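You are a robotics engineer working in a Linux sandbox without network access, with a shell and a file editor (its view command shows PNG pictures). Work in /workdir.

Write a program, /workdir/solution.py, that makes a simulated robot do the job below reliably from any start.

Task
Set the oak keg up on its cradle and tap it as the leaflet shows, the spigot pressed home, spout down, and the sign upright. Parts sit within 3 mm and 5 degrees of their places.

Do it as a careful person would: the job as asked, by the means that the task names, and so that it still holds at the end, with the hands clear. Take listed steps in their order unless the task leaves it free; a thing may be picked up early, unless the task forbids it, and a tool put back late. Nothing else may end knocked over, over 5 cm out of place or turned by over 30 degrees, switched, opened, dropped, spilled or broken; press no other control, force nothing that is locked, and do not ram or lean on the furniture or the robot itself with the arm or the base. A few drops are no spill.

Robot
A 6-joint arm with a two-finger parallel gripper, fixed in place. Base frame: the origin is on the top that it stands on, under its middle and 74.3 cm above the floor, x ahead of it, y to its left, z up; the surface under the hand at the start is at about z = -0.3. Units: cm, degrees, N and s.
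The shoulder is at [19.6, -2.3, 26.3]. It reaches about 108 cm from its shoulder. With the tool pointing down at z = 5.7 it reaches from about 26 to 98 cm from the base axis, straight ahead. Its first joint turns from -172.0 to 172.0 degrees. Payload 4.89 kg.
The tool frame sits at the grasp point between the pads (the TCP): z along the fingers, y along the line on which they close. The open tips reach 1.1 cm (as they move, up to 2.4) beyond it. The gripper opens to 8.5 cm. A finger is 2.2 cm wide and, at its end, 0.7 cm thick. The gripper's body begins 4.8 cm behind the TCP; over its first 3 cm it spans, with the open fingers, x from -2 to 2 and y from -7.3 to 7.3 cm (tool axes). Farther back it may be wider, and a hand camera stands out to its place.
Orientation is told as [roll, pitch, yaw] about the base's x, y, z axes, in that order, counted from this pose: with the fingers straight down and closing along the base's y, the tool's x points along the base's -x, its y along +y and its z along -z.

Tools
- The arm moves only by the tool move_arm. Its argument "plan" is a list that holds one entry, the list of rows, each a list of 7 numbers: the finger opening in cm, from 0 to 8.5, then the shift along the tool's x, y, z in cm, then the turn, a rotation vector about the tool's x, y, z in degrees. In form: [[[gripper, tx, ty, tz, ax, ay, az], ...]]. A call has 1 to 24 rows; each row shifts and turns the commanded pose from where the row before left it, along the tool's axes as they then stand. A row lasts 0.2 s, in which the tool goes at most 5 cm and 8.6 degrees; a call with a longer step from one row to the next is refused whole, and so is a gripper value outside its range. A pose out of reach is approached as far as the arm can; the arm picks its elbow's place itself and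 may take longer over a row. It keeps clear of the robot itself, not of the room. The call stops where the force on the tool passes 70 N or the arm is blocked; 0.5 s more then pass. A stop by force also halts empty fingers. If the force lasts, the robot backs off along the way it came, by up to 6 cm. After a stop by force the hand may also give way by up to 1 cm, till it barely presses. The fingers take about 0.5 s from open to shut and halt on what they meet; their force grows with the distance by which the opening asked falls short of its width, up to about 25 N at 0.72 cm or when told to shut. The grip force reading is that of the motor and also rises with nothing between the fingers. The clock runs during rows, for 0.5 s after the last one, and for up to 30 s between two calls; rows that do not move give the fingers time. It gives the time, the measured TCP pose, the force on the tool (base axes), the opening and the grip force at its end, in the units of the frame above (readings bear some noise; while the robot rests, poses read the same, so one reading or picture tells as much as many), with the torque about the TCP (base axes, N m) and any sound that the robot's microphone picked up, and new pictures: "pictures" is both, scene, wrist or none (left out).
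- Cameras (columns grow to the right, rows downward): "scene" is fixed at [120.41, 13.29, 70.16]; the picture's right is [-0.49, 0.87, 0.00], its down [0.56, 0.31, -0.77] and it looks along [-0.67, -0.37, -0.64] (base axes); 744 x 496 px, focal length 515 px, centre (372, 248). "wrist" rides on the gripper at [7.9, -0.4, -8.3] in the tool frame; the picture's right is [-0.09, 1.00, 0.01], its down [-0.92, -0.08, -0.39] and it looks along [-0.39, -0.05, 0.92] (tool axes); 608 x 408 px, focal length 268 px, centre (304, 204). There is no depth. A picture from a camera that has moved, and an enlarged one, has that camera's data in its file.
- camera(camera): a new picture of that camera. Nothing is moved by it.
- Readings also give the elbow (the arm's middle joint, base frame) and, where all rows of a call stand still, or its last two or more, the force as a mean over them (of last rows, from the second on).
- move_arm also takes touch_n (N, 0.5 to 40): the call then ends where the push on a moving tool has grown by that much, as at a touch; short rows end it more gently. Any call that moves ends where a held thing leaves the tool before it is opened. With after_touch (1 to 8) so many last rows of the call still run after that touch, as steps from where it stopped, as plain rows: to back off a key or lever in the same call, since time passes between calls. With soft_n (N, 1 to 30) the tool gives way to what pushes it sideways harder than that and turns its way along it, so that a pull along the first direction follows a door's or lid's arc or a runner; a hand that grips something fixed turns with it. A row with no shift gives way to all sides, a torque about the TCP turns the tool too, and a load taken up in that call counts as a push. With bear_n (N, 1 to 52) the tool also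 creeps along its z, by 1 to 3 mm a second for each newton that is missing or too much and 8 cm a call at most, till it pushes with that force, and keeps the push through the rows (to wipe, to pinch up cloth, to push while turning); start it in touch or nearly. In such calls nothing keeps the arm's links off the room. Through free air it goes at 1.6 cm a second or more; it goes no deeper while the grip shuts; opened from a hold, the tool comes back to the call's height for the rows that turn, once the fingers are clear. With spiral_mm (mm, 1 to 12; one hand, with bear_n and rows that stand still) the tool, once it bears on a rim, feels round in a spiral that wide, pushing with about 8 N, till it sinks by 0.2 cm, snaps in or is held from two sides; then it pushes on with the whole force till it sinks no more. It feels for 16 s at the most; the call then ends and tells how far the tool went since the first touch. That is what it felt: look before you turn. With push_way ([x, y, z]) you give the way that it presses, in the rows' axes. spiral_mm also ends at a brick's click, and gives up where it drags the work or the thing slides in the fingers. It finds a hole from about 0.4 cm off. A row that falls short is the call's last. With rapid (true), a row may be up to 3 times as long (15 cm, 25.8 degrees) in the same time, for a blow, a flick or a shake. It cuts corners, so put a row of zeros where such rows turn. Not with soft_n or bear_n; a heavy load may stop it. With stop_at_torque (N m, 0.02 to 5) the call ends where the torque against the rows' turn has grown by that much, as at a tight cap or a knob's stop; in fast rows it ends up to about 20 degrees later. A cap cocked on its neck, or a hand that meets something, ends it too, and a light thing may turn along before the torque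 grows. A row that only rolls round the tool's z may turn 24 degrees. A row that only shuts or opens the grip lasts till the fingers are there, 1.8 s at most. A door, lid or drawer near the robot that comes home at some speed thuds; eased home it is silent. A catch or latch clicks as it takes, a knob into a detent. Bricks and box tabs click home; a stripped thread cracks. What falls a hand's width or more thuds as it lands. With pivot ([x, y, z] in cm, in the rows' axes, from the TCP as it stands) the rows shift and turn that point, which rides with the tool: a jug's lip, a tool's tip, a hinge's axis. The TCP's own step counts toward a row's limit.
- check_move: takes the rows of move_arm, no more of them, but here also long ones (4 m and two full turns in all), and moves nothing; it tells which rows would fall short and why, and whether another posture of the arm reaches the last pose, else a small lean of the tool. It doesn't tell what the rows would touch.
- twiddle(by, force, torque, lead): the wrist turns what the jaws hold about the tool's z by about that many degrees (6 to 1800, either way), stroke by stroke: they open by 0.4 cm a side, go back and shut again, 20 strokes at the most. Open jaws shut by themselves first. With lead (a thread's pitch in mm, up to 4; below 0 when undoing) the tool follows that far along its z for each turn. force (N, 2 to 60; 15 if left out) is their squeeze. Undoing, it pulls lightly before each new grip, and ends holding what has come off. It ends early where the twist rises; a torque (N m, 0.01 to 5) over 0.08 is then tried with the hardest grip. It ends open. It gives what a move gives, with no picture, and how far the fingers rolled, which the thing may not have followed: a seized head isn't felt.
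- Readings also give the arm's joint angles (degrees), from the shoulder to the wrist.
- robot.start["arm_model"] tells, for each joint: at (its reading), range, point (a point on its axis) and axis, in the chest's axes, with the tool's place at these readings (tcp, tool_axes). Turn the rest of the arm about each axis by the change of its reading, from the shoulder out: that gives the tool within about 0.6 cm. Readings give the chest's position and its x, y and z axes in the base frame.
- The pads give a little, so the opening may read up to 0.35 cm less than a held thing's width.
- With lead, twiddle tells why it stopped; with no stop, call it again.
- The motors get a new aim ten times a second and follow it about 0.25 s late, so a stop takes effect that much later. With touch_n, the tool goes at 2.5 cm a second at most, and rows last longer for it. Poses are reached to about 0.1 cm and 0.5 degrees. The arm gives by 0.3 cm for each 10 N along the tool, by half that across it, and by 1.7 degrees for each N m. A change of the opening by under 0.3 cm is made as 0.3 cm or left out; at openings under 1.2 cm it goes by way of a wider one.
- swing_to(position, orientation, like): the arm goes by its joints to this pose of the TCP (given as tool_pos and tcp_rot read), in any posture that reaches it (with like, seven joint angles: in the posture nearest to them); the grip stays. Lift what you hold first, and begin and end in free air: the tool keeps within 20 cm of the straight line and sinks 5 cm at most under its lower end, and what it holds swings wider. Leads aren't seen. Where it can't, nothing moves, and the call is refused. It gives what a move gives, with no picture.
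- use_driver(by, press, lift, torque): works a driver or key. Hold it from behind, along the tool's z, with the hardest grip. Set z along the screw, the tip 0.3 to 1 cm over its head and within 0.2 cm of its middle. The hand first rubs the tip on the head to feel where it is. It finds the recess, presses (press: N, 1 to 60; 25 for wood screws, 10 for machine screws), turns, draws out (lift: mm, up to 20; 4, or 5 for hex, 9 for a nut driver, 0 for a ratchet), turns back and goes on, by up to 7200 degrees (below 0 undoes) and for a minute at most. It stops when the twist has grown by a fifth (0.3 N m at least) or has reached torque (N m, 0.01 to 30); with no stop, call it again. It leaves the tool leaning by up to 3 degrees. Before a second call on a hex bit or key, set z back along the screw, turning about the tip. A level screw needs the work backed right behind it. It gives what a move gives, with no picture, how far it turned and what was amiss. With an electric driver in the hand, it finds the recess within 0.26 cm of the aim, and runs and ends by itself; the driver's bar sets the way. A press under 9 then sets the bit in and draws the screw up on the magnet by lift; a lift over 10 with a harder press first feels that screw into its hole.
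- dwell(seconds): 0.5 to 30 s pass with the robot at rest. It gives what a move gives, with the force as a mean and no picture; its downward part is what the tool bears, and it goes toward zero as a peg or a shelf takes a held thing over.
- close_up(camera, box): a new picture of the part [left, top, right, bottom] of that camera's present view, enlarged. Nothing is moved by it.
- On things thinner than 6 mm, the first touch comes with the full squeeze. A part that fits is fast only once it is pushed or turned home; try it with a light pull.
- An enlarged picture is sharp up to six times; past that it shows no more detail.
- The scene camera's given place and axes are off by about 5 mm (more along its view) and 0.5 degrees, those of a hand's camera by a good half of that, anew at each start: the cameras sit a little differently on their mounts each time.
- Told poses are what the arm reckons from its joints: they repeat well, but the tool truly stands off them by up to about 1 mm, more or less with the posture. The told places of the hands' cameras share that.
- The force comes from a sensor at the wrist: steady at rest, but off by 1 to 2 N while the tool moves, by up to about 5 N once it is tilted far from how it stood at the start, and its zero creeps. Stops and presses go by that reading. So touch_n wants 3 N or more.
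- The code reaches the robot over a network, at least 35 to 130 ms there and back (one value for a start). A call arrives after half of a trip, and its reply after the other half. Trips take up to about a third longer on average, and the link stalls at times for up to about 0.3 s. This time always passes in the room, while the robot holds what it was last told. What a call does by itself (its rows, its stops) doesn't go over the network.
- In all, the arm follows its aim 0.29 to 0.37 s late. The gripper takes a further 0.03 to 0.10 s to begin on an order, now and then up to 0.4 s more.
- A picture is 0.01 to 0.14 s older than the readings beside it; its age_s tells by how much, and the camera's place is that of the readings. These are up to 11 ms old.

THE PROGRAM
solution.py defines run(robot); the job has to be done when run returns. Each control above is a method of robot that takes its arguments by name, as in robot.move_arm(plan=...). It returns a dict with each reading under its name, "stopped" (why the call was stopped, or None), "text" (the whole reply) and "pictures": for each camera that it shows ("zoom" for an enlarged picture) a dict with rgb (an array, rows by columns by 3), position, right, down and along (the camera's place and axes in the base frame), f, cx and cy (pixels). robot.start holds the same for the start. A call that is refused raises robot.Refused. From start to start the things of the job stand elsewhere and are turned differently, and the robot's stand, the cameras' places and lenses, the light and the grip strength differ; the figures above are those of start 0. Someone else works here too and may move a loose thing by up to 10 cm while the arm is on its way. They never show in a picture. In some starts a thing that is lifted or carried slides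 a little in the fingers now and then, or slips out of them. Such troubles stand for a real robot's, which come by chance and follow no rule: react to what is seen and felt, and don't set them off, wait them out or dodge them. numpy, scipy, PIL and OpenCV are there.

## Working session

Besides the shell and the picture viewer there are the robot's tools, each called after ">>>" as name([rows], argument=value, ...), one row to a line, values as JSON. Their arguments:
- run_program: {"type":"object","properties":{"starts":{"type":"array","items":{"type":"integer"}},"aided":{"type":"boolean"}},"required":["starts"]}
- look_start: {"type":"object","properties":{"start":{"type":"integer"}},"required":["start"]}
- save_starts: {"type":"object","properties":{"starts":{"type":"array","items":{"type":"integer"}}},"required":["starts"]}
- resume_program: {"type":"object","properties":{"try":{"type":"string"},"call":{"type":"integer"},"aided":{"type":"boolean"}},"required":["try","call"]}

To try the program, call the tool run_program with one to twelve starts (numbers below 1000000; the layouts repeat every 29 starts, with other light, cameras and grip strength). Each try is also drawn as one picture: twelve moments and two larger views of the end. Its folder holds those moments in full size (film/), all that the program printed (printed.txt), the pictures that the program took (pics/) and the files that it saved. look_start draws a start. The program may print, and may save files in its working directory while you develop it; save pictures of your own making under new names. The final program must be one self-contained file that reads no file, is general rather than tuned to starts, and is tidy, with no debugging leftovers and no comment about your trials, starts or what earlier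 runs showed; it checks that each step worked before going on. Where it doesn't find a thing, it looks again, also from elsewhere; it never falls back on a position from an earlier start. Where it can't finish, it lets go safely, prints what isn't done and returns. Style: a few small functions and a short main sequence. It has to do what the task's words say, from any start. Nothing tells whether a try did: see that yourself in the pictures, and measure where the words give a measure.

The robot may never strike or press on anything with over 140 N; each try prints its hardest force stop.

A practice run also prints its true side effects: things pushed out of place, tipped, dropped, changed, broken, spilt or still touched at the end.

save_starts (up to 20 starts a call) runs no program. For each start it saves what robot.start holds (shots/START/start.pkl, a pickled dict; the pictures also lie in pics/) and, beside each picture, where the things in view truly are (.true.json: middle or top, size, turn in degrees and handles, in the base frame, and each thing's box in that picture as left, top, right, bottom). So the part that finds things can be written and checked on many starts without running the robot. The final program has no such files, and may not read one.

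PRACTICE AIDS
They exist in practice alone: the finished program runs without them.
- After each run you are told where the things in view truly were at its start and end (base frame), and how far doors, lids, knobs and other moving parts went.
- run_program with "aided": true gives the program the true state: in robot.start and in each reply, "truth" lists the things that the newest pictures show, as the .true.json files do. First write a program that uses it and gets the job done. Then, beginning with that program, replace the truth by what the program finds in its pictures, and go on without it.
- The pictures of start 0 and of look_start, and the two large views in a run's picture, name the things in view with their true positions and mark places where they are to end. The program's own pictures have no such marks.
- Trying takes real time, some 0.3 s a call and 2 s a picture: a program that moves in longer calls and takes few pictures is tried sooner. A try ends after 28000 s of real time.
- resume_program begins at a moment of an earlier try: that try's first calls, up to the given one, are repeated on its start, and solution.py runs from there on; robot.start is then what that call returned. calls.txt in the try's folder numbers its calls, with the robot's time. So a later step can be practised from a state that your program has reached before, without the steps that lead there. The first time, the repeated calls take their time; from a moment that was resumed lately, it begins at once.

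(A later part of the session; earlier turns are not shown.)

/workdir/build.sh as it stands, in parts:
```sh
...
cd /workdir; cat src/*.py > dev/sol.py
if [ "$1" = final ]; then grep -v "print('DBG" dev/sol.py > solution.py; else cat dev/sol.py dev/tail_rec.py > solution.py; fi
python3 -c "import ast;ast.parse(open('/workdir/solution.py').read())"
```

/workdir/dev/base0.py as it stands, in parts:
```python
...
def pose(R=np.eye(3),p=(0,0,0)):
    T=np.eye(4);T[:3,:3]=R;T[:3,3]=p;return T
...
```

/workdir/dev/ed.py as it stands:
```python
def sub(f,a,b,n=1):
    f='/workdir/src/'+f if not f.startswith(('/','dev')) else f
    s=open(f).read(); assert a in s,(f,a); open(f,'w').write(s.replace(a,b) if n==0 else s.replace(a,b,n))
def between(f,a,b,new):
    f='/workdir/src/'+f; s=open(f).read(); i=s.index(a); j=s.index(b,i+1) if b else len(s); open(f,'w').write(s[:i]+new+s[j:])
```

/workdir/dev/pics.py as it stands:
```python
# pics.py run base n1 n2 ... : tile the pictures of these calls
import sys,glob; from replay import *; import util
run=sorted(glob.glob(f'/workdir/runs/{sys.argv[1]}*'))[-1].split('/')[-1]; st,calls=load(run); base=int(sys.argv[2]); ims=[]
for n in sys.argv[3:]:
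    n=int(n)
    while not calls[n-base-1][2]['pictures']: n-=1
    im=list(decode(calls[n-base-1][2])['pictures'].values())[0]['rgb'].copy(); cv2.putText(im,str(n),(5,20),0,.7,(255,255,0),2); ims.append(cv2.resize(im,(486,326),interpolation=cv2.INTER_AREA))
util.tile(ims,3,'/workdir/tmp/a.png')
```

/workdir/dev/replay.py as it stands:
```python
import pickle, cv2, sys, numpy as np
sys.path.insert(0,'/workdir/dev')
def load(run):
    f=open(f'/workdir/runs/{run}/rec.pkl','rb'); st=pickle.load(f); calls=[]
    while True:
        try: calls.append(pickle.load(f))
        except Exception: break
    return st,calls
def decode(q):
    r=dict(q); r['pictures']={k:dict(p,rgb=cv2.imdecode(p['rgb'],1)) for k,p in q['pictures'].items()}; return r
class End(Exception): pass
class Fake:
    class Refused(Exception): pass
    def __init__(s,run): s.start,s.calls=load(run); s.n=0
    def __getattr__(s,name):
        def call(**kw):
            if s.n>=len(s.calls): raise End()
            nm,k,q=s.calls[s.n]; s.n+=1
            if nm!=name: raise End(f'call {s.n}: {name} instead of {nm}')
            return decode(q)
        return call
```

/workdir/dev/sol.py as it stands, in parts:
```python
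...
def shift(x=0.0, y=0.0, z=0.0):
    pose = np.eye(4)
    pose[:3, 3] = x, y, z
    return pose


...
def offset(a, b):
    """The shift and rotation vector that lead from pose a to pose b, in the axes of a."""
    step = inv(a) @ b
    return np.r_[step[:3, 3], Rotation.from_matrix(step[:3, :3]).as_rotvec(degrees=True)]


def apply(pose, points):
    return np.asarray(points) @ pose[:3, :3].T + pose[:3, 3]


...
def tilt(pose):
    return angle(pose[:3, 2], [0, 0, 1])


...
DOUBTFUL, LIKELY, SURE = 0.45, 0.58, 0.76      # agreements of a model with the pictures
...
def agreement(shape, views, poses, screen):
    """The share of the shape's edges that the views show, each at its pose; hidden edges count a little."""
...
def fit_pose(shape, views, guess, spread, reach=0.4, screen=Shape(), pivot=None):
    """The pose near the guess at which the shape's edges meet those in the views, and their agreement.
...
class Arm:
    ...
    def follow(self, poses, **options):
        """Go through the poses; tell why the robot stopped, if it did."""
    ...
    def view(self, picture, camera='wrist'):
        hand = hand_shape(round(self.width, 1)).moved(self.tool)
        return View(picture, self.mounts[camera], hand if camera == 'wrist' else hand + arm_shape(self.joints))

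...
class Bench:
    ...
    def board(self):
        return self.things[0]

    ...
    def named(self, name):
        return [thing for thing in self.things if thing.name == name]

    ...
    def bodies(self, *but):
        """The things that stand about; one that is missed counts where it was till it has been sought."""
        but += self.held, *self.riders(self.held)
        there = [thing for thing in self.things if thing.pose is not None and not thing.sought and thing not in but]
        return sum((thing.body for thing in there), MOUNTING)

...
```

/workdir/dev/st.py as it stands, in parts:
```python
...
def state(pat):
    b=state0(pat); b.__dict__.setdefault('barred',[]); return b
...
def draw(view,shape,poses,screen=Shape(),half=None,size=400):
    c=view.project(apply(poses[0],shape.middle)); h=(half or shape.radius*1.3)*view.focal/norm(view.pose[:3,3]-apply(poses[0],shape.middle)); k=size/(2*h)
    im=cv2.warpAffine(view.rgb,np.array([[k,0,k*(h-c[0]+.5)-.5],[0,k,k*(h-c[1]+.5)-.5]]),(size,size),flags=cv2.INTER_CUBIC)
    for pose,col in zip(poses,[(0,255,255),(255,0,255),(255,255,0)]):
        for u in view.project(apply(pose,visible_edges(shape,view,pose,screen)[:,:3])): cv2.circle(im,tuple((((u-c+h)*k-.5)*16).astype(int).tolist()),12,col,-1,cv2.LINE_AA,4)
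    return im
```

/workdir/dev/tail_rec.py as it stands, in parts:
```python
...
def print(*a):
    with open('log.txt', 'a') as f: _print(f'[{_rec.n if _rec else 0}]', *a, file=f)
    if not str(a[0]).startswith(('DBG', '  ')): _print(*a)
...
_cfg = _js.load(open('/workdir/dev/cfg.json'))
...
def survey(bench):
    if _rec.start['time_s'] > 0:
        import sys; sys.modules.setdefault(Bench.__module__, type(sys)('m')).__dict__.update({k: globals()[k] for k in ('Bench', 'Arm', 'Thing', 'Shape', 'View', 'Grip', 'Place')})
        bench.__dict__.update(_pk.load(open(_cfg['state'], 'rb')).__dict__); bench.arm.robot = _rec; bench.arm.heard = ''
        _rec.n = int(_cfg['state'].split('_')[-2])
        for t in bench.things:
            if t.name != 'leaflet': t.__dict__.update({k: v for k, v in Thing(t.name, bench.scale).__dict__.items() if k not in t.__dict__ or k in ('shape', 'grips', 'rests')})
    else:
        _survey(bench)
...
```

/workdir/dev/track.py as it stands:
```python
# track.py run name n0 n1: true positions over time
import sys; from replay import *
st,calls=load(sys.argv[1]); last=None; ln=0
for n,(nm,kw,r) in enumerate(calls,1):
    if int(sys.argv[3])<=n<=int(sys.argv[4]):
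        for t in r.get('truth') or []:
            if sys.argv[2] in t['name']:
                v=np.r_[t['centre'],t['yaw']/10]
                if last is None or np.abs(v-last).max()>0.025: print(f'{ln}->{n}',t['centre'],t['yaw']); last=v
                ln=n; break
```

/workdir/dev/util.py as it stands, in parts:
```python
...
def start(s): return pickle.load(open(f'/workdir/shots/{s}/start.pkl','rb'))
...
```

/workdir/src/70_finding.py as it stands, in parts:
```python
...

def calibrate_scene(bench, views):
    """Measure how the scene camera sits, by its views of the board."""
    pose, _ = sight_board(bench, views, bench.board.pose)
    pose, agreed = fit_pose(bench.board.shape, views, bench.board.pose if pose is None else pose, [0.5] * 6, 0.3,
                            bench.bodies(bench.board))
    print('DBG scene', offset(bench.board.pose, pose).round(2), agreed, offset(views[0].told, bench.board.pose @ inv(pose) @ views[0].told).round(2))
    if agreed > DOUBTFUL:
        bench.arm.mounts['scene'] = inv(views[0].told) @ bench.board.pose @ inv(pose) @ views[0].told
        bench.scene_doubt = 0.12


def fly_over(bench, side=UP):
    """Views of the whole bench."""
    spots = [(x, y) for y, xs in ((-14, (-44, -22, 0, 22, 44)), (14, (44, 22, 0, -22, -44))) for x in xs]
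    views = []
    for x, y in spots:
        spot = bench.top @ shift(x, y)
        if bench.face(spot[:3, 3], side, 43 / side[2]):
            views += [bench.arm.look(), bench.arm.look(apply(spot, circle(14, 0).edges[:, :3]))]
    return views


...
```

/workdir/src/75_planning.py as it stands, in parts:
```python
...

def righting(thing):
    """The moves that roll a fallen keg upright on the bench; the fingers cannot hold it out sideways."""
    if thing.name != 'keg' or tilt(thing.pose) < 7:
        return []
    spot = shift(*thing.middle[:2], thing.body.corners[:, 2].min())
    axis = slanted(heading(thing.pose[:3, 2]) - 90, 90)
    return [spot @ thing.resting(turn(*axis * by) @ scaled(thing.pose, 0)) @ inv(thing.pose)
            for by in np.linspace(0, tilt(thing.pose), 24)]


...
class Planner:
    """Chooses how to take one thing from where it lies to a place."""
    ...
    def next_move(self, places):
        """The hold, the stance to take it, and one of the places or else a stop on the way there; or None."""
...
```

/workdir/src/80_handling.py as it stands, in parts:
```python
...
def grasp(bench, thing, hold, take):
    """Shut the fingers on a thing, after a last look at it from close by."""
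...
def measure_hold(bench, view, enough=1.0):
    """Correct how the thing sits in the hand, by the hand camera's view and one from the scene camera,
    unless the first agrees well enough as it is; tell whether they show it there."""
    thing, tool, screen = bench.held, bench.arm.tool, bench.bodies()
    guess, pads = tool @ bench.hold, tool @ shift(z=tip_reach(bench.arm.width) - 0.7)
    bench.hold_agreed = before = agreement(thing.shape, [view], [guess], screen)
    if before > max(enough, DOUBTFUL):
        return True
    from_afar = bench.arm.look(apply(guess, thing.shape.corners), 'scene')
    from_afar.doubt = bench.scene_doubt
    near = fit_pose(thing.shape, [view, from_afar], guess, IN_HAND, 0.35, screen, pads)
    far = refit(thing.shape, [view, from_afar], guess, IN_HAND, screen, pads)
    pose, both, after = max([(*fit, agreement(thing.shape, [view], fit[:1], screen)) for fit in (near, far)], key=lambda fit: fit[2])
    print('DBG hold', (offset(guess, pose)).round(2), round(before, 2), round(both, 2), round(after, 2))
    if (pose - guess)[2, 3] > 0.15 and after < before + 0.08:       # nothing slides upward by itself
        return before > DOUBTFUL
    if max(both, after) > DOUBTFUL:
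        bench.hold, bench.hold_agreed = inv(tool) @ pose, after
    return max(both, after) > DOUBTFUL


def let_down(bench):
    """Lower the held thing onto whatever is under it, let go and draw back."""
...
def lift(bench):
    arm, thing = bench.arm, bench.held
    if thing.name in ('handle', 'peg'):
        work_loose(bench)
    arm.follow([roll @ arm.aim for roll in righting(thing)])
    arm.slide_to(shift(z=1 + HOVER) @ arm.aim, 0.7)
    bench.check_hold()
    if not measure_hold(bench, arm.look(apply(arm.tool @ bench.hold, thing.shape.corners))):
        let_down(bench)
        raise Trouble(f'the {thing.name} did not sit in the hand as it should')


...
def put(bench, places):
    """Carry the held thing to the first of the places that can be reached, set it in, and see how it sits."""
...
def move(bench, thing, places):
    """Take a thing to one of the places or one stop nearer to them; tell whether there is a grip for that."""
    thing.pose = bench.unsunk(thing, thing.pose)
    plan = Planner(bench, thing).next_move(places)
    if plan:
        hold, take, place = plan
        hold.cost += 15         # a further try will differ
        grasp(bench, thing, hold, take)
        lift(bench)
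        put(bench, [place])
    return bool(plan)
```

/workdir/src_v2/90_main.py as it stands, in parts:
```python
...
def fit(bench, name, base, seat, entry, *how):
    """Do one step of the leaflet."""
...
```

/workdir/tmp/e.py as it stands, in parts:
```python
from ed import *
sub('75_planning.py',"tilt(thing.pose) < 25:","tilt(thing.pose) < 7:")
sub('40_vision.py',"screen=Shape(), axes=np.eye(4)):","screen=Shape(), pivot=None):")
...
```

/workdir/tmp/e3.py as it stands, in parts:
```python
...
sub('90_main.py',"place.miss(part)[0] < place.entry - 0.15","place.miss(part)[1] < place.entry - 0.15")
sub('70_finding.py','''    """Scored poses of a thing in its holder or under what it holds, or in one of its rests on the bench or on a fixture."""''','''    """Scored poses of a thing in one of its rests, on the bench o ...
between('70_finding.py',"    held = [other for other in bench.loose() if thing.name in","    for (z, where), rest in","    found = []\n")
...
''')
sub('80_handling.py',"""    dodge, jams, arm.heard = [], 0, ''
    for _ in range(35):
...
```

```bash
cd /workdir && cat > dev/t2.py <<'E'
from ed import *
sub('75_planning.py','''def righting(thing):
    """The moves that roll a fallen keg upright on the bench; the fingers cannot hold it out sideways."""''','''def far_over(thing):
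    """Whether it is a keg that has rolled too far to be righted with one grip."""
    return thing.name == 'keg' and tilt(thing.pose) > 70 and abs(thing.pose[2, 1]) < 0.5


def righting(thing):
    """The moves that roll a fallen keg upright on the bench, or half way; the fingers cannot hold it out sideways."""''')
sub('75_planning.py',"for by in np.linspace(0, tilt(thing.pose), 24)]","for by in np.linspace(0, tilt(thing.pose) / (2 if far_over(thing) else 1), 24)]")
sub('80_handling.py',"    arm.follow([roll @ arm.aim for roll in righting(thing)])\n","")
between('80_handling.py','    plan = Planner(bench, thing).next_move(places)',None,'''    planner = Planner(bench, thing)
    plan = planner.next_move([planner.here] if far_over(thing) else places)
    if plan:
        hold, take, place = plan
        hold.cost += 15         # a further try will differ
        grasp(bench, thing, hold, take)
        bench.arm.follow([roll @ bench.arm.aim for roll in righting(thing)])
        if place is planner.here:
            let_down(bench)
        else:
            lift(bench)
            put(bench, [place])
    return bool(plan)


''')
sub('dev/tail_rec.py',"        bench.__dict__.update(_pk.load(open(_cfg['state'], 'rb')).__dict__);","""        if 'states' in _cfg: _cfg['state'] = min(_cfg['states'], key=lambda f: norm(_pk.load(open(f, 'rb')).arm.tool - bench.arm.tool))
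        bench.__dict__.update(_pk.load(open(_cfg['state'], 'rb')).__dict__);""")
E
./P dev/t2.py; ./build.sh; echo '{"most":1700,"states":["/workdir/runs/041_start42/state_470_keg.pkl","/workdir/runs/041_start47/state_414_keg.pkl","/workdir/runs/041_start39/state_262_rail.pkl"],"stop":"spigot"}' > dev/cfg.json; cat > dev/t1.py <<'E'
from st import *
import time
for pat in '041_start42/state_470*','041_start47/state_414*':
    b=state(pat); k=b.named('keg')[0]; P=Planner(b,k); t=time.time(); r=P.next_move([P.here]); print(r and (r[0].cost,r[1].cost,180-tilt(r[1].tool)),time.time()-t)
E
./P dev/t1.py;  W=110 ./L 041_start37 | sed -n '/==== saddle/,/==== dish/p' | grep "====\|before\|grip\|found\|^... the" | head -24;  W=110 ./L 041_start37 | sed -n '/==== handle/,/==== bung/p' | grep -v "register\|base \[0. 0. 0. 0\|neighb" | awk '!/step/ || /JAM/' | head -50
```

```text
(70.0, np.float64(0.0), np.float64(13.209801707038707)) 0.4944186210632324
(70.0, np.float64(0.0), np.float64(11.629999813876793)) 0.4918508529663086
[237] ==== saddle [-2.04 42.35 39.26]
[242] before saddle [-0.1 0.02 -0.03 0.05 0.16 -0.05] 0.9 lean 0 cost 15 0
[244] grip 1.35 1.38 [-0.22 0.69 0.59] None
[281] found saddle [2] 0.88 [42.81 -30.01 4.4] 61.4
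[281] ==== saddle [0.04 22.65 77.35]
[286] before saddle [0.01 0.16 -0.16 0.01 -0.09 0.09] 0.93 lean 59 cost 25 19
[287] grip 3.35 1.38 [-0.6 -0.4 2.5] stopped in row 11: the force on the tool changed by as much as was asked;
[297] ==== saddle [0.01 22.66 77.33]
[303] before saddle [-0.01 0.17 -0.17 0.08 -0.34 0.11] 0.9 lean 59 cost 38 18
[304] grip 3.35 1.38 [-0.3 -1. 2.2] stopped in row 11: the force on the tool changed by as much as was asked; 
[314] ==== saddle [0.02 22.71 77.12]
[320] before saddle [0.03 0.21 -0.18 0.12 -0.02 0.05] 0.93 lean 59 cost 40 19
[321] grip 3.4 1.38 [0.2 -0.3 0.7] stopped in row 11: the force on the tool changed by as much as was asked; t
[331] ==== saddle [-0.01 22.71 77.07]
[337] before saddle [0.02 0.23 -0.19 0.09 0.01 -0.07] 0.94 lean 59 cost 45 19
[339] grip 1.4 1.38 [0.68 -0.72 0.13] None
[364] ==== saddle [-2.07 23.03 13.05]
[369] before saddle [0. -0.1 -0.02 -0.04 0.21 0.78] 0.92 lean 10 cost 19 0
[371] grip 1.35 1.38 [-0.38 0.38 0.6] None
[406] found saddle [6] 0.95 [39.84 -28.52 2.33] 0.3
[406] ==== saddle [-2.04 22.07 6.71]
[411] before saddle [0. 0.05 -0.05 0.15 0.06 0.09] 0.91 lean 10 cost 19 0
[413] grip 1.35 1.38 [-0.17 0.54 0.98] None
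[439] ==== dish [-0.83 26.53 0.16]
[723] ==== handle [-7.79 39.03 49.12]
[729] before handle [-0.13 -0.06 0.01 -0.03 -0.01 0.02] 0.9 lean 20 cost 78 0
[731] grip 3.35 3.35 [-0.12 0.77 0.64] None
[737] hold [-0.02 0.05 -0.02 0.2 0.23 -0.15] 0.79 0.43 0.81
[743] hold [-0. -0.33 -1.06 -9.99 0.89 0.66] 0.38 0.49 0.81
[743] base [-0.06 -0.04 0.05 -0. -0. -0.01] 0.68
[744] over [-0.03 0.03 2.51 0.04 0.22 -0.11] [-0.3 0.2 -0.2]
[746] hold [0.01 0.09 0.72 8.99 -0.49 0.04] 0.68 0.39 0.7
[746] base [-0.05 -0.03 0.08 -0. 0. -0.01] 0.78
[747] over [-0.04 -0.03 2.07 -0.06 0.22 -0.12] [-0.3 0.6 0.5]
[793] the handle did not go in
[799] hold [0. 0.12 0.68 8.8 -0.83 0.12] 0.7 0.45 0.8
[799] base [0. -0. 0. 0. 0. -0.] 0.0
[800] over [0.02 0.05 0.94 0.15 -0.17 0.31] [-0.5 0.6 0.3]
[801] base [0. -0. 0. 0. 0. -0.] 0.0
[804] over [0.04 0.06 0.28 0.15 -0.17 -0.19] [-0.2 0.3 -0.2]
[805] down [0.02 0.06 0.02 0.15 -0.17 -0.19] [0. 0. 1.]
[813] seen handle [0.08 0.03 -0.06 -0.3 -0.03 -0.42] 0.95
[813] inspected handle [0.1 0.09 -0.04 -0.15 -0.2 -0.61]
[822] seen spigot [-0. 0.05 -0.01 0.12 -0.05 0.07] 0.9
[822] ==== handle [-7.6 33.89 0.85]
[828] before handle [-0.08 -0.06 -0. 0.04 -0.02 -0.01] 0.9 lean 20 cost 93 0
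[830] grip 3.35 3.35 [-0.11 0.98 2.02] None
[836] hold [-0.01 0.05 -0.01 0.41 0.21 0.11] 0.73 0.43 0.77
[842] hold [-0.06 -0.22 -0.74 -8.55 2.15 0.74] 0.79 0.58 0.8
[842] base [-0.04 -0.06 0.06 -0. -0.01 -0.01] 0.72
[842] the handle has slid too far in the fingers
[848] hold [-0.04 0.12 0.2 3.78 0.11 0.36] 0.7 0.48 0.79
[848] base [0. -0. 0. 0. 0. -0.] 0.0
[849] over [0. -0.04 0.62 0.11 0.05 0.13] [-0.4 0.1 0.]
[850] base [0. -0. 0. 0. 0. -0.] 0.0
[851] over [0.01 -0.03 0.3 0.11 0.05 0.23] [-0.1 0.3 0.4]
[852] down [-0.04 -0.02 -0.52 0.11 0.15 0.2] [-0.3 0.7 0.3]
[860] seen handle [0.14 0.02 0.45 -0.25 -0.16 -0.26] 0.96
[860] inspected handle [0.1 -0. -0.07 -0.13 -0.01 -0.06]
[860] ==== handle [-7.62 33.89 0.6]
[866] before handle [-0.09 -0.06 -0.01 0.05 -0.03 -0.08] 0.9 lean 20 cost 108 0
[868] grip 3.35 3.35 [0.09 0.91 0.91] None
[874] hold [-0.05 0.03 -0.02 0.44 0.17 -0.16] 0.77 0.5 0.81
[880] hold [-0.04 -0.09 -0.48 -5.46 2.48 0.79] 0.82 0.59 0.81
[880] base [-0.05 -0.04 0.07 -0. -0.01 -0.01] 0.71
[880] the handle has slid too far in the fingers
[886] hold [0.1 0. -0.3 3.19 -2.36 -0.4] 0.49 0.47 0.82
[886] base [0. -0. 0. 0. 0. -0.] 0.0
[887] over [0.03 0.01 0.65 -0.01 -0.13 0.06] [-0.4 0.6 0.2]
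[888] base [0. -0. 0. 0. 0. -0.] 0.0
[889] over [0.07 0.03 0.33 -0.01 -0.23 0.09] [0. 0.4 0.1]
[890] down [0.06 0.01 -0.1 -0.01 -0.23 0.09] [0.1 0.6 0.6]
[898] seen handle [0.05 0. 0.04 -0.17 0.3 -0.31] 0.95
[898] inspected handle [0.11 0.01 -0.05 -0.18 0.07 -0.22]
```

```bash
cd /workdir && W=160 ./L 041_start37 | grep "calib\|scene"; ./P dev/track.py 041_start37 'handle' 731 750 | tail -5;  ./P dev/pics.py 041_start37 0 736 737 742 743 841 842
```

```text
[33] calib 6 [-0.132 -0.205 0.244 0.148 0.022 0.198 -0.103 -0.134 -0.075 0.076 -0.139] 0.9089837169375115 0.9868792148173751
[91] calib 8 [0.003 0.001 0.015 -0.073 -0.001 0.204 -0.169 -0.125 -0.138 0.052 -0.079] 2.0825887586357616 0.9860546011757515
[171] scene [13.75 -11.79 -3.97 0.82 -0.1 3.26] 0.15177194659058316 [-1.13 -9.43 15.42 -0.26 2.88 1.71]
743->744 [24.0, -9.1, 12.5] -85.0
746->747 [24.0, -9.1, 12.1] -85.0
747->748 [24.0, -9.1, 11.9] -85.0
748->749 [24.0, -9.1, 11.7] -85.0
749->750 [24.0, -9.1, 11.5] -85.0
```

View /workdir/tmp/a.png

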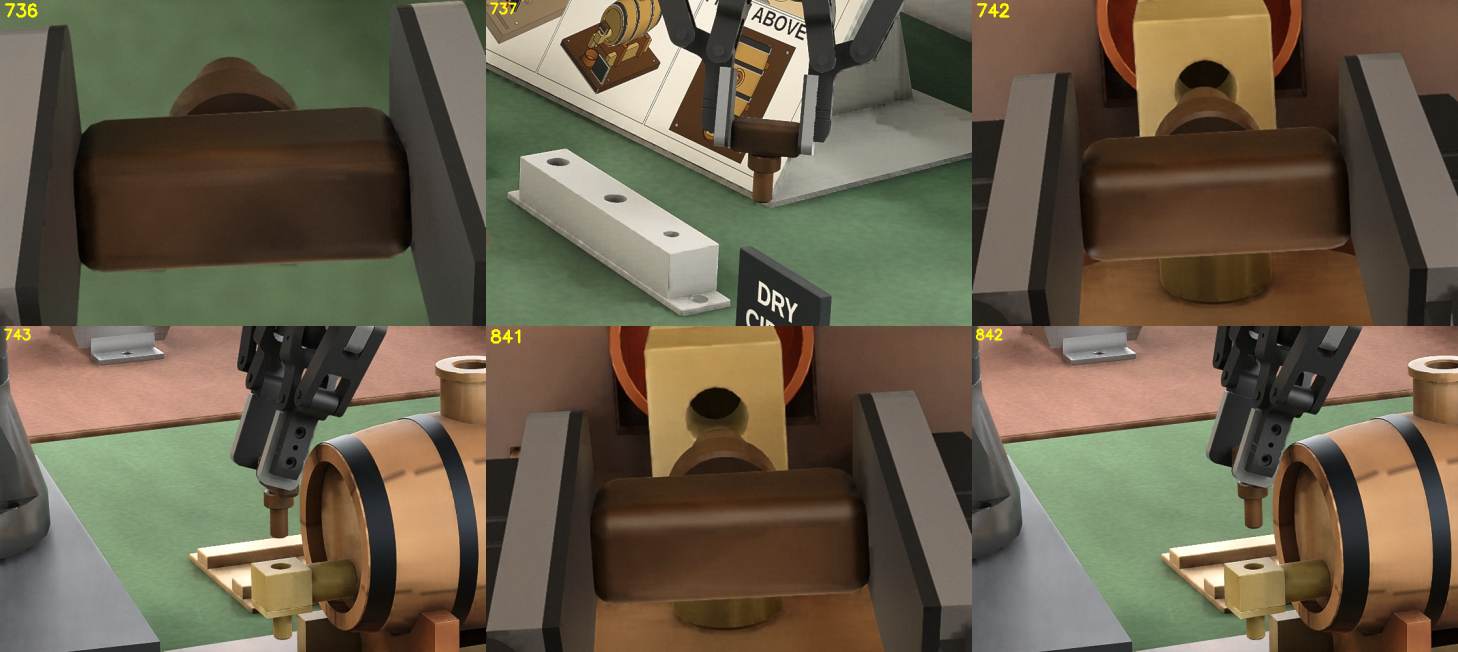

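```bash
cd /workdir && grep -H "DBG scene" runs/03[5-9]*/log.txt runs/04*/log.txt | python3 -c "
import sys,re
o=[]
for l in sys.stdin:
    m=re.search(r'start(\d+).*scene \[(.*?)\] (\S+) \[(.*?)\]',l); v=list(map(float,m[2].split())); o.append(f'{m[1]}:{float(m[3]):.2f}({v[0]:.1f},{v[1]:.1f},{v[2]:.1f})')
print(*o)"; grep -n "close_up" runs/041_start37/calls.txt | awk '{print $1}' | cut -d: -f1 | tr '\n' ' ' | cut -c1-100; cat > dev/t1.py <<'E'
from st import *
calls=load('041_start37')[1]
print([n for n,(nm,kw,r) in enumerate(calls[:180],1) if kw.get('camera')=='scene'])
E
./P dev/t1.py
```

```text
11:0.98(1.1,-1.1,0.1) 12:0.99(0.2,1.0,0.4) 15:0.98(0.3,0.5,-0.4) 17:0.96(0.4,0.9,1.4) 4:0.97(0.1,-1.1,0.7) 5:0.95(1.3,-0.4,0.4) 6:0.89(-0.2,1.1,-0.4) 10:0.99(-0.8,0.3,-0.3) 11:0.98(1.1,-1.1,0.1) 4:0.97(0.1,-1.2,0.7) 5:0.95(1.3,-0.4,0.5) 7:0.98(1.3,-0.1,-0.7) 8:0.98(-1.8,2.0,0.7) 10:0.99(-0.8,0.4,-0.3) 13:0.99(0.4,1.5,-0.9) 16:0.98(0.6,-0.1,-0.5) 17:0.95(0.4,0.8,1.4) 18:0.99(0.6,-0.2,-0.2) 19:0.97(-0.4,-0.2,-0.8) 0:0.97(0.9,-0.3,0.2) 1:0.96(-0.9,-0.4,0.0) 19:0.97(-0.4,-0.2,-0.7) 2:0.97(-0.5,1.2,-0.8) 3:0.98(0.3,-0.1,-0.2) 6:0.90(-0.2,1.1,-0.3) 12:0.98(0.1,1.0,0.5) 14:0.97(-0.6,0.2,-0.2) 15:0.98(0.3,0.5,-0.4) 17:0.95(0.3,0.9,1.3) 6:0.90(-0.1,1.1,-0.4) 9:0.95(-0.9,0.9,0.2) 33:0.97(-0.8,-0.9,-1.0) 36:0.99(0.5,1.4,0.6) 37:0.15(13.8,-11.8,-4.0) 39:0.98(-0.4,-0.4,-0.5) 42:0.99(0.1,0.4,-0.0) 47:0.99(-0.6,0.3,-0.9)
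16 20 23 27 30 33 37 42 46 50 54 58 62 66 70 74 75 78 81 84 87 94 97 100 103 106 109 112 115 118 121
[3, 7, 75, 171]
```

```bash
cd /workdir && cat > dev/t1.py <<'E'
from st import *
calls=load('041_start37')[1]
b=state('041_start37/state_171*'); V=[]
for n in (75,171):
    m=n
    while calls[m-1][0]!='move_arm': m-=1
    b.arm.reading=calls[m-1][2]; b.arm.aim=b.arm.tool
    V.append(b.arm.view(list(decode(calls[n-1][2])['pictures'].values())[0],'scene'))
ims=[draw(v,b.board.shape,[b.board.pose],b.bodies(b.board),size=480) for v in V]
ims.append(cv2.resize(list(decode(calls[2][2])['pictures'].values())[0]['rgb'],(720,480)))
cv2.imwrite('/tmp/a.png',np.hstack(ims)[...,::-1])
E
./P dev/t1.py
```

```text
(no output)
```

View /tmp/a.png

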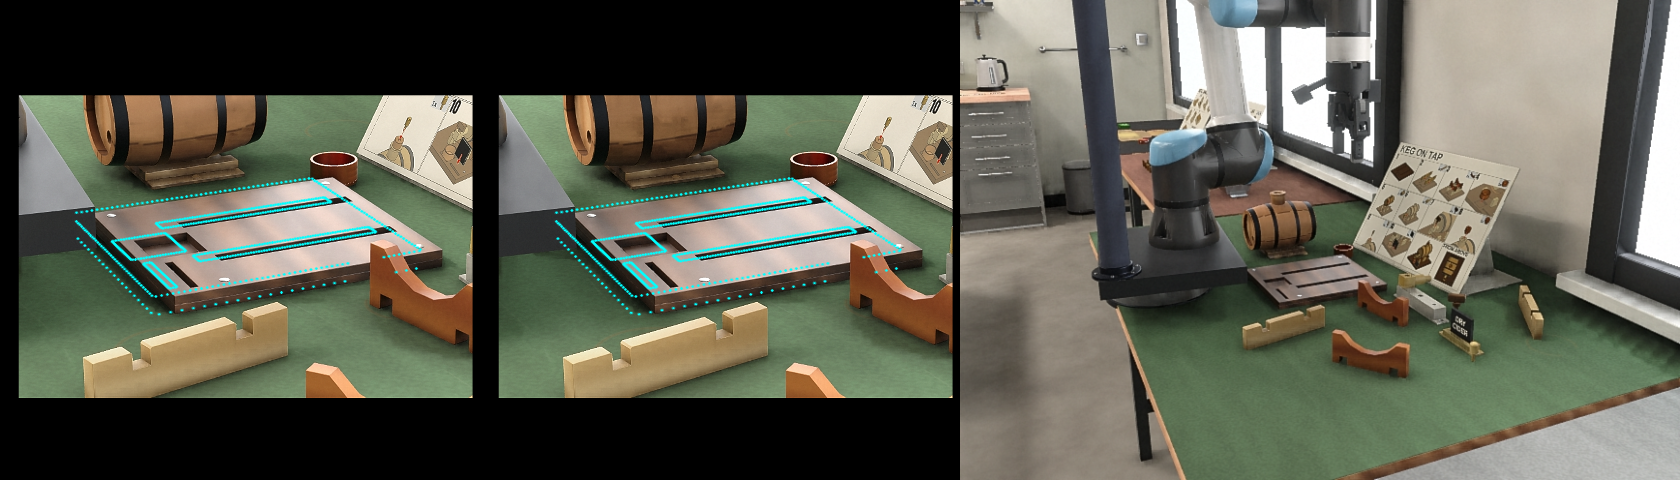

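```bash
cd /workdir && cat > dev/t2.py <<'E'
from ed import *
between('70_finding.py','def calibrate_scene','def fly_over','''def calibrate_scene(bench, views):
    """Measure how the scene camera sits, by its views of the board."""
    board, told, screen = bench.board, views[0].told, bench.bodies(bench.board)
    for aside in sorted(itertools.product(np.linspace(-3.5, 3.5, 11), repeat=2), key=norm):
        pose, agreed = fit_pose(board.shape, views, shift(*told[:3, :2] @ aside) @ board.pose, [0.5] * 6, 0.6, screen)
        if agreed > LIKELY:
            pose, agreed = fit_pose(board.shape, views, pose, [0.5] * 6, 0.4, screen)
        if agreed > SURE:
            print('DBG scene', offset(board.pose, pose).round(2), agreed, np.round(aside, 1))
            bench.arm.mounts['scene'], bench.scene_doubt = inv(told) @ board.pose @ inv(pose) @ told, 0.12
            return


''')
sub('80_handling.py',"""    pose, both, after = max([(*fit, agreement(thing.shape, [view], fit[:1], screen)) for fit in (near, far)], key=lambda fit: fit[2])
""","""    fits = [(pose, both, agreement(thing.shape, [view], [pose], screen)) for pose, both in (near, far)]
    pose, both, after = max(fits, key=lambda fit: fit[2] - 0.2 * norm(apply(fit[0] - guess, thing.shape.middle)))
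""")
E
./P dev/t2.py; ./build.sh; cat > dev/t1.py <<'E'
from st import *
import time
for run in '041_start37 036_start8 039_start6 039_start17 041_start33 039_start9 036_start5 038_start1'.split():
    calls=load(run)[1]; ns=[n for n,(nm,kw,r) in enumerate(calls,1) if kw.get('camera')=='scene' and nm=='close_up'][:2]
    f=min(glob.glob(f'/workdir/runs/{run}/state_*'),key=lambda f:int(f.split('_')[-2])); b=state(f[14:]); V=[]; b.arm.mounts['scene']=np.eye(4)
    for n in ns:
        m=n
        while calls[m-1][0]!='move_arm': m-=1
        b.arm.reading=calls[m-1][2]; b.arm.aim=b.arm.tool
        V.append(b.arm.view(list(decode(calls[n-1][2])['pictures'].values())[0],'scene'))
    t=time.time(); print(run,end=' '); calibrate_scene(b,V); print(round(time.time()-t,1),end=' ')
E
./P dev/t1.py
```

```text
041_start37 DBG scene [ 0.35  1.94 -0.11  0.4  -0.02 -0.78] 0.9581793730680626 [1.4 0. ]
1.3 036_start8 DBG scene [-1.77  2.04  0.7   0.32  0.64 -0.64] 0.979911410658728 [ 0.7 -2.1]
3.8 039_start6 DBG scene [-0.15  1.07 -0.36  0.21  0.23  0.22] 0.899816312209449 [-0.7  0. ]
0.7 039_start17 DBG scene [ 0.33  0.91  1.3   0.77 -0.02  0.19] 0.9510605962531476 [ 0.7 -0.7]
0.8 041_start33 DBG scene [-0.83 -0.86 -1.   -0.22  0.6  -0.26] 0.9692862029363595 [0.  1.4]
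1.1 039_start9 DBG scene [-0.88  0.88  0.16  0.43  0.38 -0.44] 0.9545571587374739 [ 0.  -0.7]
0.6 036_start5 DBG scene [ 1.28 -0.4   0.46 -0.07 -0.66 -0.46] 0.9510127396328909 [ 0.7 -0.7]
0.7 038_start1 DBG scene [-0.88 -0.41  0.01  0.46  0.14  0.31] 0.9646165769283854 [-0.7  0. ]
0.4 
```

```bash
cd /workdir && cat dev/cfg.json && ls && wc -l src/* && ls runs 2>/dev/null | tail -20
```

```text
{"most":1700,"states":["/workdir/runs/041_start42/state_470_keg.pkl","/workdir/runs/041_start47/state_414_keg.pkl","/workdir/runs/041_start39/state_262_rail.pkl"],"stop":"spigot"}
L
P
S
build.sh
dev
pics
runs
shots
solution.py
src
src_v1
src_v2
src_v3
src_v4
src_v5
src_v6
start0
tmp
   234 src/10_geometry.py
   167 src/20_kit.py
   147 src/30_arm_model.py
   295 src/40_vision.py
    95 src/50_arm.py
   163 src/60_bench.py
   371 src/70_finding.py
   171 src/75_planning.py
   261 src/80_handling.py
   107 src/90_main.py
  2011 total
037_start19
038_start0
038_start1
038_start19
038_start2
038_start3
038_start6
039_start12
039_start14
039_start15
039_start17
039_start6
039_start9
040_start9
041_start33
041_start36
041_start37
041_start39
041_start42
041_start47
```

```bash
cd /workdir && ./build.sh && cat dev/tail_rec.py && cat build.sh
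```

```text
# ---- dev recorder
import pickle as _pk, time as _tm, traceback as _tb, os as _os
_run = run
class _Rec:
    def __init__(s, robot):
        s._r = robot; s.start = robot.start; s.Refused = robot.Refused; s.n = 0
        if s.start['time_s'] > 0: s.start = dict(_pk.load(open('/workdir/shots/0/start.pkl', 'rb')), time_s=s.start['time_s'])
        s.f = open('rec.pkl', 'wb'); _pk.dump(robot.start, s.f); s.busy = 0
    def __getattr__(s, name):
        def call(**kw):
            t = _tm.time(); r = getattr(s._r, name)(**kw); s.n += 1; s.busy += _tm.time() - t
            q = dict(r); q['pictures'] = {k: dict(p, rgb=cv2.imencode('.png', p['rgb'])[1]) for k, p in r.get('pictures', {}).items()}
            _pk.dump((name, kw, q), s.f)
            if r.get('stopped') and 'as much as was asked' not in r['stopped']: print(f'  STOP {r["stopped"]}')
            for k in r:
                if 'sound' in k or 'heard' in k: print(f'  SOUND {k}: {r[k]}')
            return r
        return call
_print = print
_rec = None
def print(*a):
    with open('log.txt', 'a') as f: _print(f'[{_rec.n if _rec else 0}]', *a, file=f)
    if not str(a[0]).startswith(('DBG', '  ')): _print(*a)
def run(robot):
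    global _rec
    np.set_printoptions(precision=3, suppress=True, linewidth=200); cv2.setNumThreads(1)
    _rec = _Rec(robot); t = _tm.time()
    try: _run(_rec)
    except _Done: pass
    except Exception: print(_tb.format_exc(-3))
    print('real %.0f s, robot %.0f s, cpu %.0f' % (_tm.time() - t, _rec.busy, _tm.process_time())); _rec.f.close()

# ---- dev: state dumps and resume
import json as _js
_cfg = _js.load(open('/workdir/dev/cfg.json'))
def _dump(bench, tag):
    a = bench.arm; r = a.robot; a.robot = None
    import sys; sys.modules.setdefault(Bench.__module__, type(sys)('m')).__dict__.update({k: globals()[k] for k in ('Bench', 'Arm', 'Thing', 'Shape', 'View', 'Grip', 'Place')})
    _pk.dump(bench, open(f'state_{_rec.n}_{tag}.pkl', 'wb')); a.robot = r
_survey, _advance = survey, advance
def survey(bench):
    if _rec.start['time_s'] > 0:
        import sys; sys.modules.setdefault(Bench.__module__, type(sys)('m')).__dict__.update({k: globals()[k] for k in ('Bench', 'Arm', 'Thing', 'Shape', 'View', 'Grip', 'Place')})
        if 'states' in _cfg: _cfg['state'] = min(_cfg['states'], key=lambda f: norm(_pk.load(open(f, 'rb')).arm.tool - bench.arm.tool))
        bench.__dict__.update(_pk.load(open(_cfg['state'], 'rb')).__dict__); bench.arm.robot = _rec; bench.arm.heard = ''
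        _rec.n = int(_cfg['state'].split('_')[-2])
        for t in bench.things:
            if t.name != 'leaflet': t.__dict__.update({k: v for k, v in Thing(t.name, bench.scale).__dict__.items() if k not in t.__dict__ or k in ('shape', 'grips', 'rests')})
    else:
        _survey(bench)
class _Done(BaseException): pass
def advance(bench, part):
    for t in bench.things: t.views = []
    _dump(bench, part.name)
    if part.name == _cfg.get('stop') or _rec.n > _cfg.get('most', 900): raise _Done()
    print('DBG ====', part.name, part.known and np.round(part.place.miss(part), 2))
    _advance(bench, part)
if _cfg.get('patch'): exec(open(_cfg['patch']).read())
#!/bin/bash
# build.sh: dev build with recorder;  build.sh final: clean build
cd /workdir; cat src/*.py > dev/sol.py
if [ "$1" = final ]; then grep -v "print('DBG" dev/sol.py > solution.py; else cat dev/sol.py dev/tail_rec.py > solution.py; fi
python3 -c "import ast;ast.parse(open('/workdir/solution.py').read())"
```

>>> resume_program(try="041_start42", call=470, aided=true)

```text
start 42: the program ran to its end; ended at 759 s after 47 calls; force stops 0; side effects: none; picture: runs/042_start42/film.png
truly, at the start (base frame, cm): cradle rail middle [33.8, -39.5, 1.1], turned -135.0 degrees; cradle saddle middle [23.9, -21.5, 1.8], turned -155.0 degrees; cradle rail middle [59.9, -6.2, 1.1], turned -130.0 degrees; cradle saddle middle [31.7, -8.3, 1.8], turned -12.0 degrees; small oak keg middle [68.0, 18.2, 6.8], turned -141.0 degrees; spigot handle middle [20.9, -3.3, 1.2], turned 30.0 degrees; wooden bung middle [81.2, 13.6, 0.5], turned -160.0 degrees; vent peg middle [12.8, -24.4, 0.9], turned -76.0 degrees; copper drip dish middle [80.4, 32.1, 0.4], turned 94.0 degrees; chalk sign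 middle [25.2, -29.8, 2.2], turned -141.0 degrees; wooden spigot middle [44.6, -19.4, 2.2], turned -141.0 degrees; keg leaflet middle [67.6, -19.7, 12.5], turned -143.0 degrees
truly, at the end (base frame, cm): cradle rail middle [52.6, 4.3, 1.9], turned -51.0 degrees; cradle rail middle [46.0, -1.0, 1.9], turned -51.0 degrees; small oak keg middle [78.4, 26.3, 4.3], turned 37.0 degrees; wooden spigot middle [45.4, -18.4, 2.1], turned -108.0 degrees
there is no way to the keg
there is no way to the keg
there is no way to the keg
there is no way to the keg
there is no way to the keg
there is no way to the keg
there is no way to the keg
there is no way to the keg
there is no way to the keg
the keg could not be fitted
Not fitted: keg, spigot, handle, bung, peg, sign
real 17 s, robot 11 s, cpu 7
```

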